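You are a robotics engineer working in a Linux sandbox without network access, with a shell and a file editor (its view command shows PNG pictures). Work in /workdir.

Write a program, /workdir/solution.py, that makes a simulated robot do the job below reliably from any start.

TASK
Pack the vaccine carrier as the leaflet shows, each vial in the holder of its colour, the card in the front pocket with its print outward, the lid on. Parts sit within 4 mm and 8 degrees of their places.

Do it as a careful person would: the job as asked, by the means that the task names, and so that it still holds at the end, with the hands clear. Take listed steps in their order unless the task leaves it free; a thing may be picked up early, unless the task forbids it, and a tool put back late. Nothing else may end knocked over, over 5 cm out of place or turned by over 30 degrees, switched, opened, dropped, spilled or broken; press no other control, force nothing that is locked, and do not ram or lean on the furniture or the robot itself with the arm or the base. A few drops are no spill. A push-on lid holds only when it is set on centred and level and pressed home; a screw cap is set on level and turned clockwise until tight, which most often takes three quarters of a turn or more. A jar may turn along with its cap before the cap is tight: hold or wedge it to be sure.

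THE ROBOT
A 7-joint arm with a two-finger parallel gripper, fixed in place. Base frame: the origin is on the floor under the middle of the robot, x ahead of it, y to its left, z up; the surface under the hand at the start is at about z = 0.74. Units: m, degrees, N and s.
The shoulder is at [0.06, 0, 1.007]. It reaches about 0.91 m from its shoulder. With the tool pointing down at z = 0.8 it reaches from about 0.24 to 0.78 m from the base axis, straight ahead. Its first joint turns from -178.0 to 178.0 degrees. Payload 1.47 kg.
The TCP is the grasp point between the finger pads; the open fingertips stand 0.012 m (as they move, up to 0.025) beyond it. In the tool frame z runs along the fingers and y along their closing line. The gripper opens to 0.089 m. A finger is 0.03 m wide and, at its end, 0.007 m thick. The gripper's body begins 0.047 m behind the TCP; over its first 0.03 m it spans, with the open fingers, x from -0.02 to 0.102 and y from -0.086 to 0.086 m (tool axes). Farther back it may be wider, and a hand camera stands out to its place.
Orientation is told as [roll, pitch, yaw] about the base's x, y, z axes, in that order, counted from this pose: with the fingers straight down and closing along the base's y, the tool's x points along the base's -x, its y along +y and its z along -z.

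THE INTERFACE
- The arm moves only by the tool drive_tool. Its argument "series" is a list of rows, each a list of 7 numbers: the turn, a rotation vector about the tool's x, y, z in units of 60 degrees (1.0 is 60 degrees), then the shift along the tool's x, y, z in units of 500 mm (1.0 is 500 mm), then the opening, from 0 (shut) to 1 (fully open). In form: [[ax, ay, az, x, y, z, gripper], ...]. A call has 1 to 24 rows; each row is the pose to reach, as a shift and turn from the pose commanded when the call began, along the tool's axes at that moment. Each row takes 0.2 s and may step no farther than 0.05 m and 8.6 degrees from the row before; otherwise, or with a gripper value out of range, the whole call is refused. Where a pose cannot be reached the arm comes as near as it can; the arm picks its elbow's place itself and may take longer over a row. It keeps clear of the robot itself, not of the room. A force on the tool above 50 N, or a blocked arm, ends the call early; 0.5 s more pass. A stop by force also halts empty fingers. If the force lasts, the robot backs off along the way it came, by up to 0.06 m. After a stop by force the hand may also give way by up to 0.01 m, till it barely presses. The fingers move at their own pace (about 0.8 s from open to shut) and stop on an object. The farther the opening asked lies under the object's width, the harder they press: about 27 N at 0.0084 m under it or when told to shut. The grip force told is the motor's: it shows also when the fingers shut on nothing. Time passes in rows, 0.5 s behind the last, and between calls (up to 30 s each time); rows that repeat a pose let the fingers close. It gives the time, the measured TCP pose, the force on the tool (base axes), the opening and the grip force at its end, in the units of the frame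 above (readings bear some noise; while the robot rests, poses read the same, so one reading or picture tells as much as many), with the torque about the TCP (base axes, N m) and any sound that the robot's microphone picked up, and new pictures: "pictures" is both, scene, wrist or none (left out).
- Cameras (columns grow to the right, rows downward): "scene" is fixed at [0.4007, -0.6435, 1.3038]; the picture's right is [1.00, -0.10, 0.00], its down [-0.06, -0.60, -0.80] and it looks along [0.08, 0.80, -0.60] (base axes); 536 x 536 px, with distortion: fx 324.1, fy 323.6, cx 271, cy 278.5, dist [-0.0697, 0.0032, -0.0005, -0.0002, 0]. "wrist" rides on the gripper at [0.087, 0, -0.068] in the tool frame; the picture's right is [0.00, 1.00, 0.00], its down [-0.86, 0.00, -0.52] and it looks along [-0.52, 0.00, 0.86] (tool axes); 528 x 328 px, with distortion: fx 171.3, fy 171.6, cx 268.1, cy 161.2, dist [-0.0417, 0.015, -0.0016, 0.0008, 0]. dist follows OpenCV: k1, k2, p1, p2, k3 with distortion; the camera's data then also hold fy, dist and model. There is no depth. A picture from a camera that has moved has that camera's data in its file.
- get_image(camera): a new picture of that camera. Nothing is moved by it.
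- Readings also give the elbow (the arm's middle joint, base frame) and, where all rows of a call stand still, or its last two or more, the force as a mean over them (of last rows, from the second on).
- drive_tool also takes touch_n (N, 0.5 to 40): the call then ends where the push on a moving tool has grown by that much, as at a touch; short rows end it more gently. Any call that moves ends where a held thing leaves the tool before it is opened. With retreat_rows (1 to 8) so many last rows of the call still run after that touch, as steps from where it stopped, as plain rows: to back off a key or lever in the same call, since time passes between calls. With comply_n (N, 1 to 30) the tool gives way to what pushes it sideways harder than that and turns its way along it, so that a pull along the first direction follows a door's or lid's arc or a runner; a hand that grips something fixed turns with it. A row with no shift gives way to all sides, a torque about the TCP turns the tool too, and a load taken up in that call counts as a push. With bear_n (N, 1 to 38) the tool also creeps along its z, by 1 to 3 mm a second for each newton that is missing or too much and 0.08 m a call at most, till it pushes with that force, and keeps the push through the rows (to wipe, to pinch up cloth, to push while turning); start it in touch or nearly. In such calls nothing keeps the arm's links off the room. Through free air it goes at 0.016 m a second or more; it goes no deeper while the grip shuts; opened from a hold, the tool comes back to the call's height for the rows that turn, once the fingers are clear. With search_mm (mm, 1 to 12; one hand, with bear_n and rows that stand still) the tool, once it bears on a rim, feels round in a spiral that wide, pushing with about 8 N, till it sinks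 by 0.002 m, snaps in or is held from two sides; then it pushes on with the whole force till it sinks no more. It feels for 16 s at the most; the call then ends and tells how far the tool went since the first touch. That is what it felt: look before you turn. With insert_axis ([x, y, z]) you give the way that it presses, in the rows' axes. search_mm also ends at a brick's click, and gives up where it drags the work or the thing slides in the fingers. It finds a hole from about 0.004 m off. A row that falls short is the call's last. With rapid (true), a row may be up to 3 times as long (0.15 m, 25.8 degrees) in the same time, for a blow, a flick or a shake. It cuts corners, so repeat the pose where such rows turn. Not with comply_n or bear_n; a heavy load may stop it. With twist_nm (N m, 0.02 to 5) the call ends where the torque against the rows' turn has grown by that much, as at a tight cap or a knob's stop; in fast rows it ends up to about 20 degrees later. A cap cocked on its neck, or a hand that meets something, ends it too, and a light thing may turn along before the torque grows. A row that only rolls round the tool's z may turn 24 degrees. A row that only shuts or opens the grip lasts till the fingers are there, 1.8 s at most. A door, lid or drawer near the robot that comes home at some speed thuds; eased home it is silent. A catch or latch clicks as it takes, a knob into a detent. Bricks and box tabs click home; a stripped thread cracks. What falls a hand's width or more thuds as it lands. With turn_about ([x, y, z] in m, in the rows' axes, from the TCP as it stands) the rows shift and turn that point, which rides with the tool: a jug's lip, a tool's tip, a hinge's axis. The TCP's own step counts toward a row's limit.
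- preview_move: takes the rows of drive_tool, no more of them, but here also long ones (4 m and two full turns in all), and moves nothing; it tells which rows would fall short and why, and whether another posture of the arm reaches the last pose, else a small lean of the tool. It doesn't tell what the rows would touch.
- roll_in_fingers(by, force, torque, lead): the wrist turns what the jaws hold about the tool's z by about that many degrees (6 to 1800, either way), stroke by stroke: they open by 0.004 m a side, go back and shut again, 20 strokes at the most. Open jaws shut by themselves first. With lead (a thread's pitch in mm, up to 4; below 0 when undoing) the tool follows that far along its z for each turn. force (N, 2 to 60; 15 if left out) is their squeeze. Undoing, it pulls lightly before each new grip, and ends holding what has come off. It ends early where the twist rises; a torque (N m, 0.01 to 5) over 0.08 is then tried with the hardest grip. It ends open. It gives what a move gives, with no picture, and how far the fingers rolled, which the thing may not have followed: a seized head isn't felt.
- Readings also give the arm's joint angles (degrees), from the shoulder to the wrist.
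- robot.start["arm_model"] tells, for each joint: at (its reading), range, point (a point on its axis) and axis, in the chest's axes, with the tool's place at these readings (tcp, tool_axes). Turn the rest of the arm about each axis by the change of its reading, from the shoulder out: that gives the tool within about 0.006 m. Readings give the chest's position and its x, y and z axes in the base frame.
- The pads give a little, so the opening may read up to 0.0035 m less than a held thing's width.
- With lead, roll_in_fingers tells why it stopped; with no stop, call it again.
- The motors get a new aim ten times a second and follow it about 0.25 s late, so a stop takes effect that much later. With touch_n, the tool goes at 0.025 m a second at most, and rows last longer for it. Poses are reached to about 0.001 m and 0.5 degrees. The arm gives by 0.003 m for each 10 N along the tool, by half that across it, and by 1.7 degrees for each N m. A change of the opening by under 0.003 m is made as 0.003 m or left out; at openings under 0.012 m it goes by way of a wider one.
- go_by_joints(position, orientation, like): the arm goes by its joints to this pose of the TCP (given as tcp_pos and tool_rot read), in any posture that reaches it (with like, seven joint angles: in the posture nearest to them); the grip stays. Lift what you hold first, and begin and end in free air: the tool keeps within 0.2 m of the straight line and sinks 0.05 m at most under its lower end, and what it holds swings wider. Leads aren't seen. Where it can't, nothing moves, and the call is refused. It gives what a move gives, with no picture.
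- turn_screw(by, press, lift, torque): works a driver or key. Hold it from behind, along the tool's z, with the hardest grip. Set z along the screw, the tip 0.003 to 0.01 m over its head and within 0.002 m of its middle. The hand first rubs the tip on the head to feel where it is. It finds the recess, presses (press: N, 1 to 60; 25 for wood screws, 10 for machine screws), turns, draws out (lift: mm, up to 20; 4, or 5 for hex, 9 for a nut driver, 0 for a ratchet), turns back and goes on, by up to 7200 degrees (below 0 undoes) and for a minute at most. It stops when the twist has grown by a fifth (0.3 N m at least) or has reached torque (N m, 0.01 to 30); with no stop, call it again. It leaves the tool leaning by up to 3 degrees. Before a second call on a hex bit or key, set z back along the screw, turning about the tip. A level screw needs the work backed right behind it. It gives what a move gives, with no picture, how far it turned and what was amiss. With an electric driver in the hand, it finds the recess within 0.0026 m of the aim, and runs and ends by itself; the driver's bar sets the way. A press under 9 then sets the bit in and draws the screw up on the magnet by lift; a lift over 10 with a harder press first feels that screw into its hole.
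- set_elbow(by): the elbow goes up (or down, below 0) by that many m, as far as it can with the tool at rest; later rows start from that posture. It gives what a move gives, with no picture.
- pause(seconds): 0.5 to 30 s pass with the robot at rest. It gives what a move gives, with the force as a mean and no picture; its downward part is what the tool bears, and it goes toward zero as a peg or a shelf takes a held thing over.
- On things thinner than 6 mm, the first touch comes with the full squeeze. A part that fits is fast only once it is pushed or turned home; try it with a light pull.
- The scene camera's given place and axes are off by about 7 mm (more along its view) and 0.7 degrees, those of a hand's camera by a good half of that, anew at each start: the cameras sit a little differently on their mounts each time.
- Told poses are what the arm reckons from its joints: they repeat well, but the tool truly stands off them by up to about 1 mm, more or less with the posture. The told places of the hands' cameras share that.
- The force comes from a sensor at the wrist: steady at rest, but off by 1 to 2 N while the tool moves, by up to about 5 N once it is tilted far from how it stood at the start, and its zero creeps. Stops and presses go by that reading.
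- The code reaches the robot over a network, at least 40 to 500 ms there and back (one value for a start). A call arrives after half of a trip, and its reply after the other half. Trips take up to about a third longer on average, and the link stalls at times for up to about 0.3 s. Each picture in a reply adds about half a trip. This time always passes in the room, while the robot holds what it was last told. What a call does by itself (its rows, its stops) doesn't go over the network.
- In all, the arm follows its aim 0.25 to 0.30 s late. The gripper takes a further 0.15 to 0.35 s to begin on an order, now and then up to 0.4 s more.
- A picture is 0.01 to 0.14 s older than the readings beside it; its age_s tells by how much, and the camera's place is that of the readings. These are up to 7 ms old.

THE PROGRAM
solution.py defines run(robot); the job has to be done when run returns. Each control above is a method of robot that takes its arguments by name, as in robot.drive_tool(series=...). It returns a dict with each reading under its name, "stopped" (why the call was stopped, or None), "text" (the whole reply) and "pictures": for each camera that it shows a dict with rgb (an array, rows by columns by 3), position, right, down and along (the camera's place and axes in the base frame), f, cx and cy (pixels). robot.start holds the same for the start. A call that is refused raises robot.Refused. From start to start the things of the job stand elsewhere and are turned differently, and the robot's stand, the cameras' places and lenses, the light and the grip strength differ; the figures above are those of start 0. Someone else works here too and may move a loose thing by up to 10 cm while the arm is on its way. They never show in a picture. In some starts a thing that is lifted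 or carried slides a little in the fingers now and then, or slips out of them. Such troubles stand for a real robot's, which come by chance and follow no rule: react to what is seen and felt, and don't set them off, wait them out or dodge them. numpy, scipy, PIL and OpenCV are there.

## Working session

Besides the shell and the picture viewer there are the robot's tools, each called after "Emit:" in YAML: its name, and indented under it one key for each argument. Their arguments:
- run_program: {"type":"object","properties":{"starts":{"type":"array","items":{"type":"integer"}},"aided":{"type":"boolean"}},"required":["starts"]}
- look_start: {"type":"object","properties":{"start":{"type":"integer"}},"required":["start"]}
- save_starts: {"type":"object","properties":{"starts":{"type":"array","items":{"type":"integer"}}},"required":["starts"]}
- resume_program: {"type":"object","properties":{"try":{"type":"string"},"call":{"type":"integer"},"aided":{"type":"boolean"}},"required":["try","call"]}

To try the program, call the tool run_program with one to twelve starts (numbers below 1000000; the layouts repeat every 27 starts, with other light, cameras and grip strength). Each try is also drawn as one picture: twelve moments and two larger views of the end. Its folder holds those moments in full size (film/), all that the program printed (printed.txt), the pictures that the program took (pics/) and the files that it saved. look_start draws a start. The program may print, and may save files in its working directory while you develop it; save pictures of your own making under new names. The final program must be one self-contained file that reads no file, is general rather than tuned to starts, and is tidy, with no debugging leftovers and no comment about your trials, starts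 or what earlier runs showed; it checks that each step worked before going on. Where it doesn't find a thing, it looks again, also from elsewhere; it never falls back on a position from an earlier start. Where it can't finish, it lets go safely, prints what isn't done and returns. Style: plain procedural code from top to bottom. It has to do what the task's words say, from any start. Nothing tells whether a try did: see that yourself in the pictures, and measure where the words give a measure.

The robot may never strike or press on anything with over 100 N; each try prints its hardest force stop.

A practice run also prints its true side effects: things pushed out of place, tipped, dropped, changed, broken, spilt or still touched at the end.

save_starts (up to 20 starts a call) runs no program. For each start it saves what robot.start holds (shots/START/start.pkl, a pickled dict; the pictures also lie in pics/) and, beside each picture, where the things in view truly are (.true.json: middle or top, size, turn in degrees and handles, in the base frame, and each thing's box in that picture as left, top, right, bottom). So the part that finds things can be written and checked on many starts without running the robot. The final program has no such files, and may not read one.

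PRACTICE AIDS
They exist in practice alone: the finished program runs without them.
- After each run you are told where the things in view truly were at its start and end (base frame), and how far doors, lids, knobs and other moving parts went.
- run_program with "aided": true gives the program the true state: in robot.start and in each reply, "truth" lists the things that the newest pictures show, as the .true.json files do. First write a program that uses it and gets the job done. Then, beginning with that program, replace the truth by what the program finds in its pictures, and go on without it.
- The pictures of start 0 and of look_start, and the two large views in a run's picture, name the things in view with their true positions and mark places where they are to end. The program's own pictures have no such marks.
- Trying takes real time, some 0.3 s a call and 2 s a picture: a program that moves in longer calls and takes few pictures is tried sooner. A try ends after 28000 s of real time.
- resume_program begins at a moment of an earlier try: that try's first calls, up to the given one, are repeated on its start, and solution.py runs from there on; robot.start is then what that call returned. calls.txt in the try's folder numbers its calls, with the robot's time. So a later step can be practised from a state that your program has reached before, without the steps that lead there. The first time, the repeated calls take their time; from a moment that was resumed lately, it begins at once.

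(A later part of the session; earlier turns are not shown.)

```bash
cd /workdir; grep -v "fit review\|track_carrier" runs/039_start1031/dbg.txt | sed -n '18,75p' | cut -c1-200; echo; grep -v "fit review\|track_carrier" runs/039_start1016/dbg.txt | sed -n '/PLAN green holder/,$p' | head -16 | cut -c1-200
```

```text
  search orange holder [7, 6] 
  search green vial [7, 6] 
  search orange vial [7, 6] 
  search thermometer [7, 6] (0.4478 -0.0686 0.7394 y-176.1 t0.0) e0.82 c0.67 n100
  search card [7, 6] (0.5149 -0.3653 0.7422 y-0.3 t0.0) e0.87 c1.00 n78
  search cover [7, 6] (0.6699 -0.3458 0.7415 y179.9 t0.0) e0.88 c1.00 n160
  search lid [9, 8] (0.7201 0.3395 0.7402 y-179.9 t0.0) e0.98 c1.00 n160
  search green holder [9, 8] (0.5412 0.4569 0.7434 y176.0 t0.0) e1.00 c0.95 n132
  search orange holder [9, 8] (0.5305 0.3013 0.7439 y176.0 t0.0) e0.98 c0.82 n132
  search green vial [9, 8] (0.4746 0.2914 0.7444 y0.0 t0.0) e0.90 c1.00 n96; (0.4824 0.4018 0.7447 y0.0 t0.0) e0.89 c1.00 n62; (0.4901 0.5126 0.7436 y0.0 t0.0) e0.87 c1.00 n95; (0.4796 0.3653 0.7440 y
  search orange vial [9, 8] (0.4721 0.2547 0.7448 y0.0 t0.0) e0.83 c1.00 n94; (0.4772 0.3282 0.7442 y0.0 t0.0) e0.81 c1.00 n93; (0.4873 0.4758 0.7426 y0.0 t0.0) e0.78 c1.00 n95; (0.4851 0.4383 0.7444 
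PLAN orange holder effort 6.7 [0.53, 0.299, 0.783, 266.01, 5.0, 0.0] [0.693, 0.047, 0.823, 270.308, 4.993, 3.011]
LOOK 10 pick/watch call 25 [0.528, 0.259, 0.914, 266.2, 4.9, -0.2] q [-11, 18, 42, 110, -9, 55, -52]
  fit refit orange holder [10] (0.5302 0.3014 0.7431 y175.9 t0.0) e0.99 c1.00 n80 d [0.3, -0.0, -0.8] [0.0, 0.0, -0.1]
LOOK 11 pick call 30 [0.53, 0.299, 0.817, 265.8, 5.0, -0.4] q [-2, 31, 36, 109, -19, 44, -42]
  fit pick orange holder [11] (0.5305 0.3015 0.7439 y175.8 t0.0) e1.00 c1.00 n76 d [-0.3, -0.1, 0.8] [0.0, 0.0, -0.1]
  fit refit orange holder [10, 11] (0.5304 0.3014 0.7438 y175.8 t0.0) e0.99 c1.00 n156 d [-0.2, -0.1, 0.6] [0.0, 0.0, -0.1]
  drive 32 {'touch_n': 4} t 74.8 stop  err 0.0005 [0.5298, 0.2994, 0.7829] F [0.0, 0.1, 0.2] w 0.0476 
  drive 34 {} t 78.1 stop stopped in row 5: the held thing left the tool; the commande err 0.1178 [0.5301, 0.2992, 0.8341] F [0.3, 0.2, 0.0] w 0.0216 
PRINT Setback: the orange holder slipped out of the fingers.
LOOK 12 next_part/survey/views_from/watch call 37 [0.462, 0.258, 0.946, 212.9, 20.2, 0.1] q [-9, -12, 41, 137, 15, 32, -11]
LOOK 13 next_part/survey/views_from/watch call 39 [0.366, 0.327, 0.958, 150.6, 10.1, 0.2] q [-27, -18, 73, 124, 9, 59, 71]
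LOOK 14 next_part/survey/views_from/watch call 41 [0.55, 0.253, 0.956, 292.4, 10.2, -0.2] q [-22, 24, 53, 99, -10, 65, -79]
  search orange holder [12, 13, 14] (0.5285 0.3007 0.7424 y174.4 t0.0) e0.99 c1.00 n219
PLAN orange holder effort 8.2 [0.528, 0.299, 0.781, 264.413, 5.0, 0.0] [0.693, 0.047, 0.823, 270.308, 4.993, 3.011]
LOOK 15 pick/watch call 44 [0.524, 0.258, 0.912, 264.6, 5.1, -0.1] q [-16, 18, 47, 111, -11, 54, -48]
  fit refit orange holder [15] (0.5286 0.3004 0.7431 y174.2 t0.0) e1.00 c1.00 n80 d [-0.1, 0.3, 0.7] [0.0, 0.0, -0.2]
LOOK 16 pick call 49 [0.528, 0.298, 0.817, 264.5, 4.8, -0.1] q [-6, 32, 41, 110, -24, 45, -38]
  fit pick orange holder [16] (0.5286 0.3007 0.7437 y174.1 t0.0) e1.00 c1.00 n76 d [-0.0, -0.3, 0.6] [0.0, 0.0, -0.1]
  fit refit orange holder [15, 16] (0.5286 0.3005 0.7435 y174.2 t0.0) e0.99 c1.00 n156 d [-0.0, -0.1, 0.4] [0.0, 0.0, -0.1]
  drive 51 {'touch_n': 4} t 109.9 stop  err 0.0008 [0.5286, 0.2981, 0.7833] F [-0.2, 0.1, 0.1] w 0.0476 
PICKED orange holder 0.0335 28.1 [-0.2, 0.0, -0.3]
LOOK 17 put/line_up call 56 [0.692, 0.047, 0.942, 270.4, 4.4, 2.8] q [-24, 37, 38, 78, -19, 69, -76]
  TRUTH orange holder orange vial holder tool-frame diff [0.6, -0.4, -0.1] tilt 3 w 0.0335
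  fit fit_held orange holder [17] (0.6942 0.0495 0.9025 y-179.7 t3.2) e0.95 c1.00 n66 d [-0.1, -0.2, 0.5] [0.1, 0.1, -0.0]
  drive 60 {'touch_n': 3.5} t 128.0 stop  err 0.0003 [0.6931, 0.0472, 0.8319] F [-0.3, 0.1, -0.3] w 0.0335 
  drive 61 {'touch_n': 3.5} t 130.8 stop stopped in row 11: the force on the tool changed by as much  err 0.0064 [0.6936, 0.0476, 0.8252] F [-0.6, 0.2, 0.7] w 0.0335 
LOWERED orange holder True (0, 0) depth 1.4 [-0.6, 0.2, 0.7] (0.0366 0.0004 0.0454 y179.6 t3.2)
LOOK 18 seated call 65 [0.692, 0.047, 0.939, 269.8, 4.9, 2.9] q [-25, 37, 39, 79, -19, 68, -75]
  fit seated orange holder [18] (0.6941 0.0487 0.7845 y-0.2 t0.3) e0.97 c1.00 n76 d [-0.8, -1.0, 0.3] [-0.3, 0.1, -0.3]
  fit refit orange holder [18] (0.6942 0.0487 0.7842 y-0.2 t0.0) e0.97 c1.00 n76 d [-0.8, -1.0, 0.1] [0.0, 0.0, -0.3]
SEATED orange holder True true-wanted [-1.0, -0.7, 0.9] tilt 0
PLAN green holder effort 7.0 [0.541, 0.459, 0.783, 86.003, 5.0, 0.0] [0.625, 0.047, 0.823, 269.811, 4.993, -3.011]
LOOK 19 pick/watch call 69 [0.52, 0.499, 0.913, 86.0, 4.8, 0.0] q [44, 55, 10, 43, -11, 86, 146]
  fit refit green holder [19] (0.5413 0.4571 0.7435 y175.9 t0.0) e1.00 c1.00 n68 d [-0.1, -0.2, 0.1] [0.0, 0.0, -0.1]
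LOOK 20 pick call 74 [0.541, 0.459, 0.818, 85.5, 4.9, -0.0] q [38, 52, 11, 64, -13, 69, 145]
  fit pick green holder [20] (0.5413 0.4572 0.7438 y176.1 t0.0) e0.92 c1.00 n76 d [0.0, -0.1, 0.2] [0.0, 0.0, 0.2]
  fit refit green holder [19, 20] (0.5412 0.4571 0.7440 y176.0 t0.0) e0.95 c1.00 n144 d [0.0, 0.0, 0.4] [0.0, 0.0, 0.1]
  drive 76 {'touch_n': 4} t 158.8 stop  err 0.0003 [0.5415, 0.4593, 0.7828] F [-0.6, 0.0, 0.0] w 0.0476 
  drive 78 {} t 163.2 stop stopped in row 10: the held thing left the tool; the command err 0.0528 [0.5423, 0.4594, 0.8989] F [-0.5, -0.4, 0.1] w 0.0216 
PRINT Setback: the green holder slipped out of the fingers.
LOOK 21 next_part/survey/views_from/watch call 82 [0.484, 0.401, 0.946, 223.5, 20.1, 0.2] q [13, 12, 32, 115, -11, 35, 8]
LOOK 22 next_part/survey/views_from/watch call 84 [0.374, 0.472, 0.958, 161.9, 9.8, 0.1] q [37, 19, 27, 96, -20, 66, 89]
LOOK 23 next_part/survey/views_from/watch call 86 [0.57, 0.415, 0.957, 303.1, 10.0, -0.1] q [11, 47, 46, 62, -22, 80, -74]
  search green holder [21, 22, 23] 
LOOK 24 next_part/survey/views_from/watch call 89 [0.372, -0.266, 1.026, 85.0, 9.6, -0.1] q [-77, -22, 36, 126, 6, 66, 50]
LOOK 25 next_part/survey/views_from/watch call 91 [0.56, -0.216, 1.015, 156.7, 20.1, 0.2] q [-62, -2, 38, 117, 1, 44, -1]
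LOOK 26 next_part/survey/views_from/watch call 93 [0.448, 0.37, 1.016, 223.6, 20.0, 0.3] q [-38, -14, 77, 118, 19, 46, -14]

PLAN green holder effort 6.2 [0.483, 0.481, 0.782, 267.922, 5.0, 0.0] [0.57, 0.093, 0.824, 272.238, 4.993, -3.011]
LOOK 14 pick/watch call 49 [0.481, 0.442, 0.913, 267.9, 4.8, 0.2] q [22, 30, 30, 91, -13, 60, -34]
  fit refit green holder [14] (0.4827 0.4830 0.7436 y177.9 t0.0) e1.00 c1.00 n80 d [-0.0, 0.4, 0.3] [0.0, 0.0, 0.0]
LOOK 15 pick call 54 [0.482, 0.482, 0.818, 267.9, 5.1, 0.2] q [28, 42, 26, 87, -18, 51, -29]
  fit pick green holder [15] (0.4828 0.4827 0.7445 y177.9 t0.0) e0.93 c1.00 n76 d [-0.1, 0.3, 0.9] [0.0, 0.0, -0.0]
  fit refit green holder [14, 15] (0.4827 0.4830 0.7449 y177.9 t0.0) e0.96 c1.00 n156 d [-0.0, 0.0, 1.3] [0.0, 0.0, -0.0]
  drive 56 {'touch_n': 4} t 114.7 stop stopped in row 7: the force on the tool changed by as much a err 0.0122 [0.4829, 0.4817, 0.7962] F [-0.4, -0.2, 0.7] w 0.0475 
PRINT Setback: the green holder cannot be reached: the fingers met something.
LOOK 16 next_part/survey/views_from/watch call 59 [0.429, 0.422, 0.945, 228.5, 20.2, -0.2] q [23, 7, 27, 120, -5, 33, 4]
LOOK 17 next_part/survey/views_from/watch call 61 [0.314, 0.494, 0.958, 167.9, 9.9, 0.0] q [44, 17, 26, 100, -19, 64, 89]
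LOOK 18 next_part/survey/views_from/watch call 63 [0.515, 0.444, 0.958, 308.8, 9.7, -0.1] q [15, 40, 40, 72, -15, 75, -77]
  search green holder [16, 17, 18] (0.4649 0.4589 0.7441 y177.5 t0.0) e1.00 c1.00 n227
PLAN green holder NONE
PLAN green holder NONE
PRINT Setback: no single grasp takes the green holder from where it stood to its place.
PLAN green holder NONE
```

```bash
cd /workdir && ls && wc -l src/*.py && cat build.sh && cat src/a_models.py src/b_vision.py
```

```text
P.pkl
base.py
build.sh
dev.py
exp1.py
exp10.py
exp11.py
exp2.py
exp3.py
exp4.py
exp5.py
exp6.py
exp7.py
exp8.py
exp9.py
foam.sh
geo.py
holds.py
m1.py
m2.py
m3.py
m4.py
m5.py
meas.py
montage.py
pics
reach.py
runs
shots
show.py
sol_021.py
solution.py
src
src_bak_018
src_bak_022
src_bak_033
src_v1
start0
stats.py
t1.py
t10.py
t11.py
t12.py
t13.py
t14.py
t15.py
t16.py
t17.py
t18.out
t18.py
t19.py
t2.py
t20.py
t21.py
t22.py
t23.py
t24.py
t25.py
t26.py
t27.py
t28.py
t29.py
t3.py
t30.py
t31.py
t32.py
t33.py
t4.py
t5.py
t6.py
t7.py
t8.py
t9.py
tail.py
v
vw.py
  296 src/a_models.py
  214 src/b_vision.py
  163 src/c_motion.py
  143 src/d_find.py
   88 src/e_plan.py
  230 src/f_handle.py
  123 src/z_run.py
 1257 total
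#!/bin/bash
# ./build.sh clean -> final; ./build.sh -> with logging; ./build.sh exp.py -> with logging and an experiment
cd /workdir
cat src/[a-z]_*.py > solution.py
if [ "$1" != clean ]; then cat tail.py $1 >> solution.py; fi
python3 -c "import ast;ast.parse(open('/workdir/solution.py').read())" && wc -l solution.py
"""Packs the vaccine carrier in the order of its leaflet.

Every thing has a small model: boxes for clearance and hiding, edges and colour
spots for finding it in the wrist camera's pictures. Lengths are in m and angles in
degrees. A thing's frame lies in the middle of its underside, y along its length.
"""
import cv2
import numpy as np
from numpy.linalg import inv, norm
from scipy.spatial.transform import Rotation

STATE = {}


# ---------------------------------------------------------------- frames and boxes

DOWN = np.diag([-1.0, 1.0, -1.0, 1.0])


def frame(x=0.0, y=0.0, z=0.0, yaw=0.0, pitch=0.0, roll=0.0):
    pose = np.eye(4)
    pose[:3, :3] = Rotation.from_euler('xyz', [roll, pitch, yaw], degrees=True).as_matrix()
    pose[:3, 3] = x, y, z
    return pose


def nudge(step):
    """The frame of a shift and a rotation vector (radians)."""
    pose = frame(*step[:3])
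    pose[:3, :3] = Rotation.from_rotvec(step[3:6]).as_matrix()
    return pose


def apply(pose, points):
    return np.asarray(points) @ pose[:3, :3].T + pose[:3, 3]


def yaw_of(pose):
    return np.degrees(np.arctan2(pose[1, 0], pose[0, 0]))


def tilt_of(pose):
    return np.degrees(np.arccos(min(1.0, pose[2, 2])))


def wrap(angle, period=360):
    return (angle + period / 2) % period - period / 2


def unit(vectors):
    return vectors / np.maximum(norm(vectors, axis=-1, keepdims=True), 1e-12)


def box(x0, x1, y0, y1, z0, z1):
    """One box as five rows: middle, half sizes and three axes."""
    low, high = np.array([x0, y0, z0]), np.array([x1, y1, z1])
    return np.array([[(low + high) / 2, abs(high - low) / 2, *np.eye(3)]])


def block(half_x, half_y, z0, z1):
    return box(-half_x, half_x, -half_y, half_y, z0, z1)


def moved(boxes, pose):
    result = boxes.copy()
    result[:, 0] = apply(pose, boxes[:, 0])
    result[:, 2:] = boxes[:, 2:] @ pose[:3, :3].T
    return result


def around(boxes, times):
    return np.concatenate([moved(boxes, frame(yaw=360 * k / times)) for k in range(times)])


def lowest(boxes):
    return (boxes[:, 0, 2] - (abs(boxes[:, 2:, 2]) * boxes[:, 1]).sum(1)).min()


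def gap(first, second):
    """The least clearance between two sets of boxes, below zero where they overlap."""
    apart = first[:, None, 0] - second[None, :, 0]
    spans = norm(first[:, 1], axis=1)[:, None] + norm(second[:, 1], axis=1)
    i, j = np.nonzero(norm(apart, axis=2) < spans + 0.02)
    a, b = first[i], second[j]
    crossed = np.cross(a[:, 2:, None], b[:, None, 2:]).reshape(-1, 9, 3)
    axes = unit(np.concatenate([a[:, 2:], b[:, 2:], crossed], axis=1))
    room = abs(np.einsum('nki,ni->nk', axes, apart[i, j]))
    for boxes in a, b:
        room -= np.einsum('nkj,nj->nk', abs(axes @ boxes[:, 2:].transpose(0, 2, 1)), boxes[:, 1])
    return np.where(room == 0, -1, room).max(1).min(initial=0.02)


def hidden(eye, points, boxes, grow, own=False):
    """Which points the boxes hide from the eye; a thing's own box never hides what lies on it."""
    start = np.einsum('mij,mj->mi', boxes[:, 2:], eye - boxes[:, 0])
    ray = np.einsum('mij,nj->nmi', boxes[:, 2:], points - eye) + 1e-12
    near = (-np.sign(ray) * (boxes[:, 1] + grow) - start) / ray
    far = (np.sign(ray) * (boxes[:, 1] + grow) - start) / ray
    enter, leave = near.max(2), far.min(2)
    hit = (enter < leave) & (enter > 0) & (enter < 1)
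    return (hit & (leave < 1) if own else hit).any(1)


# ---------------------------------------------------------------- the hand

def tip_length(width):
    """How far the fingertips stand beyond the TCP at this opening."""
    return np.sqrt(0.055 ** 2 - (width / 2 - 0.0088) ** 2) - 0.030


def hand_boxes(width):
    pad, tip = width / 2, tip_length(width)
    finger = np.concatenate([
        box(-0.0155, 0.0155, pad, pad + 0.007, tip - 0.012, tip),
        box(-0.0155, 0.0155, pad, pad + 0.014, tip - 0.036, tip - 0.012),
        box(-0.012, 0.012, pad, pad + 0.024, tip - 0.050, tip - 0.036),
        box(-0.012, 0.012, pad - 0.002, pad + 0.034, tip - 0.068, tip - 0.050),
        box(-0.008, 0.008, pad - 0.01, 0.052 + 0.41 * width, -0.075, tip - 0.064)])
    return np.concatenate([
        around(finger, 2), block(0.027, 0.054, -0.10, -0.047), block(0.045, 0.054, -0.26, -0.10),
        box(0.075, 0.114, -0.016, 0.016, -0.097, -0.059), box(-0.06, -0.03, -0.02, 0.02, -0.12, -0.075)])


# ---------------------------------------------------------------- models of the things

LIGHT, RED, GREEN, BLUE = np.array([[0.3, 0.59, 0.11], [1, 0, 0], [0, 1, 0], [0, 0, 1]])
TINT = {'green': GREEN - RED, 'orange': RED - BLUE, 'blue': BLUE - RED, 'red': RED - GREEN,
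        'yellow': (RED + GREEN) / 2 - BLUE}
# Each colour's hue, the spread about it and the least saturation.
HUES = {'green': (128, 36, 0.2), 'orange': (26, 15, 0.4), 'yellow': (50, 13, 0.28),
        'blue': (218, 20, 0.38), 'red': (3, 20, 0.26)}
ALWAYS, FAR, NEAR = 0, 1, -1
POINT, ALONG, INWARD, FACING, CHANNEL = (slice(k, k + 3) for k in range(0, 15, 3))
CONTRAST, EITHER, GROUP = 15, 16, 17


def edge(points, along, inward, channel, contrast, facing=(0, 0, 0), either=False):
    """Edge samples: brighter in the channel on the inward side (or on either side), and
    only to be used from where `facing` points."""
    rows = np.zeros((len(points), 18))
    rows[:, POINT], rows[:, ALONG], rows[:, INWARD] = points, along, inward
    rows[:, FACING], rows[:, CHANNEL] = facing, channel
    rows[:, CONTRAST], rows[:, EITHER] = contrast, either
    return rows


def line(start, end, count, inward, channel, contrast, facing=(0, 0, 0), either=False):
    points = np.linspace(start, end, 2 * count + 1)[1::2]
    return edge(points, unit(np.subtract(end, start)), inward, channel, contrast, facing, either)


def outline(half_x, half_y, z, counts, channel, contrast, side=ALWAYS, either=False, at=(0, 0)):
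    """A level rectangle; side tells whether only its far or its near edges count."""
    rows, middle = [], np.array([*at, z])
    for out, count in zip(np.array([[0, 1, 0], [1, 0, 0], [0, -1, 0], [-1, 0, 0]]), counts * 2):
        centre = middle + out * [half_x, half_y, 0]
        span = 0.85 * out[[1, 0, 2]] * [half_x, half_y, 0]
        rows.append(line(centre - span, centre + span, count, -out, channel, contrast, -side * out, either))
    return np.vstack(rows)


def ring(radius, z, channel, contrast, side, rise=0.0, either=False):
    """A level circle; rise (1 or -1) tells that its colour lies above or below it."""
    angles = np.arange(20) * np.pi / 10
    out = np.stack([np.cos(angles), np.sin(angles), 0 * angles], axis=1)
    inward = (-rise * out + [0, 0, rise]) if rise else -out
    return edge(radius * out + [0, 0, z], np.cross([0, 0, 1], out), inward, channel, contrast, -side * out, either)


def spots(colour, xs, ys, z):
    return [(x, y, z, colour) for x in xs for y in ys]


def model(boxes, edges, marks, period):
    """period is the least turn about z that leaves the thing looking the same (0: round)."""
    for group, rows in enumerate(edges):
        rows[:, GROUP] = group
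    return {'boxes': np.concatenate(boxes), 'edges': np.vstack(edges), 'period': period,
            'spots': np.array([mark[:3] for mark in marks]), 'colours': [mark[3] for mark in marks]}


RIM, CORNERS, POSTS, RAILS, PLATFORM, BAR = 0.1475, 0.132, 0.100, 0.054, 0.044, 0.058
BAYS = {'green': -0.036, 'orange': 0.036}
CELLS = (-0.0465, -0.0155, 0.0155, 0.0465)


def carrier_model(empty):
    """The carrier with the labels on its floor, or by its rim alone."""
    sides = [box(0.1025, 0.125, -0.125, 0.125, 0, RIM), box(0.0685, 0.1025, 0.0685, 0.1025, 0, CORNERS),
             box(0.0585, 0.0685, 0.0585, 0.0685, 0, POSTS)]
    rails = [box(0.0115, 0.0175, -0.056, 0.056, 0, RAILS), box(0.0545, 0.0595, -0.056, 0.056, 0, RAILS),
             box(-0.056, 0.056, 0.065, 0.069, 0, RAILS)]
    boxes = [around(np.concatenate(sides), 4), around(np.concatenate(rails), 2),
             block(0.0685, 0.0685, 0, PLATFORM), box(-0.132, -0.125, -0.033, 0.033, 0.048, 0.110)]
    edges = [outline(0.1102, 0.1102, RIM, (18, 18), RED, 60), outline(0.1023, 0.1023, RIM, (12, 12), -LIGHT, 25)]
    marks = spots('blue', (-0.118, 0.118), (-0.09, 0, 0.09), RIM) + spots('blue', (-0.09, 0, 0.09), (-0.118, 0.118), RIM)
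    if not empty:
        return model(boxes, edges, marks, 90)
    edges += [outline(0.016, 0.060, PLATFORM, (3, 8), -RED, 40, at=(BAYS['green'], 0)),
              outline(0.0157, 0.0597, PLATFORM, (3, 8), -BLUE, 40, at=(BAYS['orange'], 0))]
    for colour, x in BAYS.items():
        marks += spots(colour, (x - 0.012, x + 0.012), (-0.055, 0.055), PLATFORM)
    return model(boxes, edges, marks, 360)


def holder_model(colour):
    lit = GREEN if colour == 'green' else RED
    cells = np.vstack([outline(0.0121, 0.0121, 0.0275, (3, 3), -lit, 25, at=(0, y)) for y in CELLS])
    edges = [cells, outline(0.0167, 0.063, 0.0277, (4, 12), TINT[colour], 35, FAR)]
    marks = spots(colour, (-0.0145, 0.0145), CELLS, 0.028) + spots(colour, (0,), (-0.031, 0, 0.031), 0.028)
    return model([block(0.017, 0.063, 0, 0.028)], edges, marks, 180)


def vial_model(colour):
    edges = [ring(0.0085, 0.047, TINT[colour], 35, FAR), ring(0.0085, 0.045, TINT[colour], 35, NEAR, 1),
             ring(0.011, 0.028, -BLUE, 14, NEAR, -1), ring(0.011, 0.0212, -BLUE, 14, NEAR, 1),
             ring(0.011, 0.003, LIGHT, 15, NEAR, 1, either=True)]
    marks = spots(colour, (-0.004, 0, 0.004), (-0.004, 0, 0.004), 0.047)
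    return model([block(0.011, 0.011, 0, 0.036), block(0.0085, 0.0085, 0.036, 0.047)], edges, marks, 0)


def pack_model():
    edges = [ring(0.0106, 0.1093, TINT['blue'], 35, FAR), outline(0.014, 0.0658, 0.0848, (4, 12), LIGHT, 20),
             outline(0.0145, 0.066, 0.004, (4, 12), LIGHT, 15, NEAR, either=True)]
    marks = spots('blue', (-0.005, 0, 0.005), (-0.005, 0, 0.005), 0.110)
    marks += spots('plain', (-0.008, 0.008), (-0.055, -0.04, 0.04, 0.055), 0.085)
    return model([block(0.015, 0.0665, 0, 0.087), block(0.011, 0.011, 0.087, 0.110)], edges, marks, 180)


def thermometer_model():
    edges = [outline(0.0058, 0.019, 0.05, (3, 8), -TINT['yellow'], 30),
             outline(0.009, 0.025, 0.049, (4, 10), TINT['yellow'], 35, FAR),
             outline(0.008, 0.024, 0.001, (4, 10), TINT['yellow'], 25, NEAR)]
    marks = spots('yellow', (-0.005, 0, 0.005), (-0.022, 0.022), 0.05) + spots('plain', (0,), (-0.012, 0, 0.012), 0.05)
    return model([block(0.009, 0.025, 0, 0.05)], edges, marks, 180)


def cover_model(held):
    """The foam cover; while it is held, its tab lies in the fingers' shade."""
    edges = [outline(0.0663, 0.0663, 0.0125, (12, 12), LIGHT, 12, either=True)]
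    if not held:
        edges.append(outline(0.0085, 0.0293, 0.031, (4, 12), LIGHT, 12, either=True))
    marks = spots('plain', (-0.05, -0.03, 0.03, 0.05), (-0.05, 0, 0.05), 0.013)
    return model([block(0.0665, 0.0665, 0, 0.013), block(0.009, 0.030, 0.013, 0.031)], edges, marks, 180)


def card_model():
    front = (-1, 0, 0)
    band = [line((-0.001, -0.025, z), (-0.001, 0.025, z), 10, (rise, 0, rise), TINT['red'], 35, front)
            for z, rise in ((0.087, 1), (0.109, -1))]
    sides = [line((x, y, 0.032), (x, y, 0.108), 12, (0, -y, 0), LIGHT, 20, (x, 0, 0), either=True)
             for x in (-0.001, 0.001) for y in (-0.0275, 0.0275)]
    top = line((0, -0.025, 0.110), (0, 0.025, 0.110), 10, (1, 0, -1), LIGHT, 20, (1, 0, 0), either=True)
    marks = [mark for z in (0.091, 0.106) for mark in spots('red', (-0.001,), (-0.022, -0.008, 0.008, 0.022), z)]
    marks += spots('plain', (-0.001,), (-0.02, 0, 0.02), 0.07)
    return model([block(0.001, 0.0275, 0, 0.110)], [np.vstack(band), np.vstack(sides), top], marks, 360)


def lid_model():
    edges = [outline(0.1247, 0.1247, 0.028, (14, 14), LIGHT, 25), outline(0.0085, 0.054, 0.063, (3, 14), TINT['blue'], 35, FAR),
             outline(0.0073, 0.040, 0.052, (0, 12), TINT['blue'], 25, NEAR)]
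    marks = spots('blue', (0,), np.linspace(-0.045, 0.045, 7), 0.065)
    marks += spots('plain', (-0.1, -0.05, 0.05, 0.1), (-0.1, 0.1), 0.030)
    return model([block(0.125, 0.125, 0.009, 0.030), block(0.101, 0.101, 0, 0.009), block(0.0085, 0.055, 0.030, 0.065)],
                 edges, marks, 180)


MODELS = {'empty carrier': carrier_model(True), 'carrier': carrier_model(False), 'lid': lid_model(), 'pack': pack_model(),
          'green holder': holder_model('green'), 'orange holder': holder_model('orange'),
          'green vial': vial_model('green'), 'orange vial': vial_model('orange'),
          'thermometer': thermometer_model(), 'card': card_model(), 'cover': cover_model(False), 'held cover': cover_model(True)}
COUNTS = {'lid': 1, 'pack': 4, 'green holder': 1, 'orange holder': 1, 'green vial': 4, 'orange vial': 4,
          'thermometer': 1, 'card': 1, 'cover': 1}


def boxes_of(things):
    return np.concatenate([np.zeros((0, 5, 3))] + [moved(MODELS[t['kind']]['boxes'], t['pose']) for t in things])


def others(thing):
    return [other for other in STATE['things'] if other is not thing]


def family(thing):
    return thing['kind'].split()[-1]


def height_of(thing):
    boxes = MODELS[thing['kind']]['boxes']
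    return (boxes[:, 0, 2] + boxes[:, 1, 2]).max()


def top_of(thing):
    return apply(thing['pose'], [0, 0, height_of(thing)])


# ---------------------------------------------------------------- pictures

def balanced(rgb):
    """The picture without its colour cast, which is taken from its bright, nearly grey parts."""
    pixels = cv2.GaussianBlur(rgb, (0, 0), 1.5).reshape(-1, 3)
    low, high = pixels.min(1), pixels.max(1)
    white = 1 + ((low > 0.65 * high) * (high < 250) * (high / 255) ** 6) @ pixels
    return rgb * (white[1] / white)


def make_view(picture, tool, width):
    told = np.eye(4)
    told[:3] = np.array([picture[key] for key in ('right', 'down', 'along', 'position')]).T
    rgb = balanced(np.asarray(picture['rgb'], np.float32))
    return {'rgb': rgb, 'told': told, 'tool': tool, 'hand': moved(hand_boxes(width), tool),
            'hsv': cv2.cvtColor(cv2.GaussianBlur(rgb, (0, 0), 0.6), cv2.COLOR_RGB2HSV),
            'lens': (picture['f'], picture.get('fy', picture['f']), picture['cx'], picture['cy'],
                     *picture.get('dist', np.zeros(5)))}


def camera_of(view):
    return view['told'] @ STATE['mount']


def project(view, points):
    """The pixels of base-frame points, and which of them lie in the picture."""
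    fx, fy, cx, cy, k1, k2, p1, p2, k3 = view['lens']
    local = apply(inv(camera_of(view)), points)
    depth = np.maximum(local[..., 2], 1e-3)
    x, y = np.clip(local[..., 0] / depth, -3, 3), np.clip(local[..., 1] / depth, -3, 3)
    r2 = x * x + y * y
    radial = 1 + r2 * (k1 + r2 * (k2 + r2 * k3))
    u = fx * (x * radial + 2 * p1 * x * y + p2 * (r2 + 2 * x * x)) + cx
    v = fy * (y * radial + p1 * (r2 + 2 * y * y) + 2 * p2 * x * y) + cy
    rows, columns = view['rgb'].shape[:2]
    inside = (depth > 0.03) & (r2 < 3.4) & (u > 3) & (u < columns - 4) & (v > 3) & (v < rows - 4)
    return np.stack([u, v], axis=-1), inside


def sample(image, pixels, method=cv2.INTER_LINEAR):
    return cv2.remap(image, pixels.astype(np.float32), None, method, borderMode=cv2.BORDER_REPLICATE)


def coloured(hsv, colour):
    if colour == 'plain':
        return (hsv[..., 1] < 0.3) & (hsv[..., 2] > 50)
    hue, spread, saturation = HUES[colour]
    return (abs(wrap(hsv[..., 0] - hue)) < spread) & (hsv[..., 1] > saturation) & (hsv[..., 2] > 25)


def visible(view, points, own, rest):
    eye = camera_of(view)[:3, 3]
    return (project(view, points)[1] & ~hidden(eye, points, view['hand'], 0.0015)
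            & ~hidden(eye, points, own, 0.0005, own=True) & ~hidden(eye, points, rest, 0.001))


# ---------------------------------------------------------------- fitting a model to pictures

def trace(view, kind, pose, rest, span):
    """Looks for the picture's edges within span pixels of the model's edges that are in sight.

    Gives those edges' rows and points, each one's offset in pixels (nan if it isn't found)
    and how that offset depends on the point's place."""
    edges = MODELS[kind]['edges']
    points, turn = apply(pose, edges[:, POINT]), pose[:3, :3].T
    facing = (edges[:, FACING] @ turn * unit(camera_of(view)[:3, 3] - points)).sum(1)
    keep = (facing >= 0) & visible(view, points, moved(MODELS[kind]['boxes'], pose), rest)
    edges, points = edges[keep], points[keep]
    if not keep.any():
        return edges, points, np.zeros(0), points
    pixels = project(view, points)[0]
    slope = (project(view, points[:, None] + 1e-5 * np.eye(3))[0] - pixels[:, None]) / 1e-5
    along = unit(np.einsum('ni,nij->nj', edges[:, ALONG] @ turn, slope))
    across = along[:, ::-1] * [-1, 1]
    across *= np.sign(np.einsum('ni,nij,nj->n', edges[:, INWARD] @ turn, slope, across))[:, None]
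    steps = np.arange(-span - 1.25, span + 1.3, 0.25)
    strip = pixels[:, None] + steps[:, None] * across[:, None]
    colour = sum(sample(view['rgb'], strip + k * along[:, None], cv2.INTER_CUBIC) for k in (-1, 0, 1)) / 3
    profile = np.einsum('nsc,nc->ns', colour, edges[:, CHANNEL])
    rise = profile[:, 4:] - profile[:, :-4]
    rise = np.where(edges[:, EITHER, None] > 0, abs(rise), rise)
    before, here, after, steps = rise[:, :-2], rise[:, 1:-1], rise[:, 2:], steps[3:-3]
    peaks = np.where((here >= before) & (here > after), here, 0)
    best = np.argmax(np.minimum(peaks, 2 * edges[:, CONTRAST, None]) * np.exp(-0.7 * (steps / span) ** 2), axis=1)
    a, b, c, strength = (table[np.arange(len(best)), best] for table in (before, here, after, peaks))
    offset = steps[best] + 0.125 * (a - c) / np.minimum(a - 2 * b + c, -1e-6)
    offset[strength < np.maximum(3.5, 0.25 * edges[:, CONTRAST])] = np.nan
    return edges, points, offset, np.einsum('nij,nj->ni', slope, across)


def levers(pivot, points, pull):
    """How the offsets change with small shifts and turns of the points in the pivot's axes."""
    pull = pull @ pivot[:3, :3]
    return np.hstack([pull, np.cross(apply(inv(pivot), points), pull)])


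def fit(kind, pose, views, rest, freedom, pivot=None, spans=(3, 2, 1.5), calibrate=False):
    """Moves a model onto the pictures' edges. freedom holds the likely size of the three shifts
    and three turns in the pivot's frame; with calibrate, the camera's mount is fitted as well.

    Gives the pose, the share of edges and of colour spots that agree, and the number of edges in sight."""
    shape = MODELS[kind]
    pivot = pose if pivot is None else pivot
    groups = int(shape['edges'][-1, GROUP]) + 1
    mount = [0.004] * 3 + [0.008] * 3 if calibrate else [0] * 6
    scale = np.hstack([freedom[:3], np.radians(freedom[3:]), mount, [0.2] * groups])
    total, start, mounted = np.zeros(len(scale)), pose, STATE['mount']
    for span in spans:
        rows, errors, seen = [], [], 0
        for view in views:
            edges, points, offset, pull = trace(view, kind, pose, rest, span)
            found = np.isfinite(offset)
            seen += len(found)
            bias = np.eye(groups)[edges[:, GROUP].astype(int)]
            rows.append(np.hstack([levers(pivot, points, pull), -levers(camera_of(view), points, pull), bias])[found])
            errors.append(offset[found])
        rows, errors = np.vstack(rows) * scale, np.hstack(errors)
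        errors += rows[:, :12] @ total[:12]
        for width in np.array([3, 1.5, 1, 1]) * max(0.35, span / 5):
            weights = 1 / (1 + ((errors - rows @ total) / width) ** 2) / 0.5 ** 2
            total = np.linalg.solve(rows.T * weights @ rows + np.eye(len(scale)), rows.T @ (weights * errors))
        pose = pivot @ nudge((total * scale)[:6]) @ inv(pivot) @ start
        STATE['mount'] = mounted @ nudge((total * scale)[6:12])
    agree = (abs(errors - rows @ total) < 0.7).sum() / max(seen, 1)
    return {'pose': pose, 'edges': agree, 'colour': colour_match(kind, pose, views, rest), 'seen': seen}


def merit(result):
    return result['edges'] * (0.5 + 0.5 * np.fmin(result['colour'], 1)) * (result['seen'] >= 10)


def best_fit(kind, poses, views, rest, freedom, pivot):
    """The best of the fits from several guesses; the first guess is the likeliest and wins a close race."""
    first = fit(kind, poses[0], views, rest, freedom, pivot)
    rival = max((fit(kind, pose, views, rest, freedom, pivot, spans=(7, 4, 2.5, 1.5)) for pose in poses), key=merit)
    return rival if merit(rival) > merit(first) + 0.17 else first


def colour_match(kind, pose, views, rest):
    """The least share, over the model's colours, of its spots in sight that show their colour (nan: none in sight)."""
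    shape, matches = MODELS[kind], {}
    points = apply(pose, shape['spots'])
    for view in views:
        if kind == 'card' and apply(inv(pose), camera_of(view)[:3, 3])[0] > -0.03:
            continue
        shown = visible(view, points, moved(shape['boxes'], pose), rest)
        hsv = sample(view['hsv'], project(view, points)[0][None], cv2.INTER_NEAREST)[0]
        for k in np.flatnonzero(shown):
            matches.setdefault(shape['colours'][k], []).append(coloured(hsv[k], shape['colours'][k]))
    return min((np.mean(hits) for hits in matches.values()), default=np.nan)


# ---------------------------------------------------------------- searching a picture

GRID = 0.002


def guesses(kind, view, middle, radius, floor, count):
    """The likeliest upright poses of a thing near a place, from a level map of one picture."""
    shape = MODELS[kind]
    edges = shape['edges'][shape['edges'][:, ALONG][:, 2] == 0]
    edges = edges[::1 + len(edges) // 90]
    size = norm(np.vstack([edges[:, POINT], shape['spots']])[:, :2], axis=1).max()
    stride, border = 1 + int(size / 0.09), int(size / GRID) + 2
    cells = np.arange(-int(radius / GRID) - border, int(radius / GRID) + border + 1) * GRID
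    xs, ys = np.meshgrid(middle[0] + cells, middle[1] + cells, indexing='ij')
    inner, maps = len(cells) - 2 * border, {}

    def level(z):
        if z not in maps:
            pixels, inside = project(view, np.stack([xs, ys, np.full_like(xs, floor + z)], axis=-1))
            rgb = sample(view['rgb'], pixels)
            maps[z] = (inside, sample(view['hsv'], pixels, cv2.INTER_NEAREST),
                       cv2.Sobel(rgb, -1, 0, 1, scale=0.25), cv2.Sobel(rgb, -1, 1, 0, scale=0.25))
        return maps[z]

    def evidence(z, colour=None, channel=None, contrast=None, either=None, sector=None):
        key = z, colour, channel, contrast, either, sector
        if key not in maps:
            inside, hsv, rise_x, rise_y = level(z)
            if colour:
                value = coloured(hsv, colour).astype(np.float32)
            else:
                cos, sin = np.float32(np.cos(sector * np.pi / 8)), np.float32(np.sin(sector * np.pi / 8))
                rise_x, rise_y = rise_x @ np.float32(channel), rise_y @ np.float32(channel)
                across, along = cos * rise_x + sin * rise_y, cos * rise_y - sin * rise_x
                value = np.clip(((abs(across) if either else across) - 0.7 * abs(along)) / contrast, 0, 1)
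            maps[key] = cv2.dilate((100 * value * inside).astype(np.uint16), np.ones((stride, stride), np.uint8))
        return maps[key]

    def window(table, point):
        i, j = border + np.rint(point[:2] / GRID).astype(int)
        return table[i:i + inner:stride, j:j + inner:stride]

    yaws = np.arange(0, shape['period'] or 1, min(8, np.degrees(1.5 * stride * GRID / size)))
    best = best_yaw = 0
    for yaw in yaws:
        turn = frame(yaw=yaw)
        inward = apply(turn, edges[:, INWARD])
        sectors = np.rint(np.arctan2(inward[:, 1], inward[:, 0]) * 8 / np.pi).astype(int) % 16
        lines = sum(window(evidence(point[2], None, tuple(row[CHANNEL]), row[CONTRAST], row[EITHER], sector), point)
                    for row, point, sector in zip(edges, apply(turn, edges[:, POINT]), sectors))
        colours = sum(window(evidence(point[2], colour), point)
                      for point, colour in zip(apply(turn, shape['spots']), shape['colours']))
        score = lines.astype(np.float32) * colours / (1e4 * len(edges) * len(shape['spots']))
        best_yaw, best = np.where(score > best, yaw, best_yaw), np.maximum(score, best)
    xs, ys, poses = window(xs, np.zeros(2)), window(ys, np.zeros(2)), []
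    while len(poses) < count and best.max() > 0.1:
        peak = np.unravel_index(best.argmax(), best.shape)
        poses.append(frame(xs[peak], ys[peak], floor, best_yaw[peak]))
        best[np.hypot(xs - xs[peak], ys - ys[peak]) < 0.015] = 0
    return poses
```

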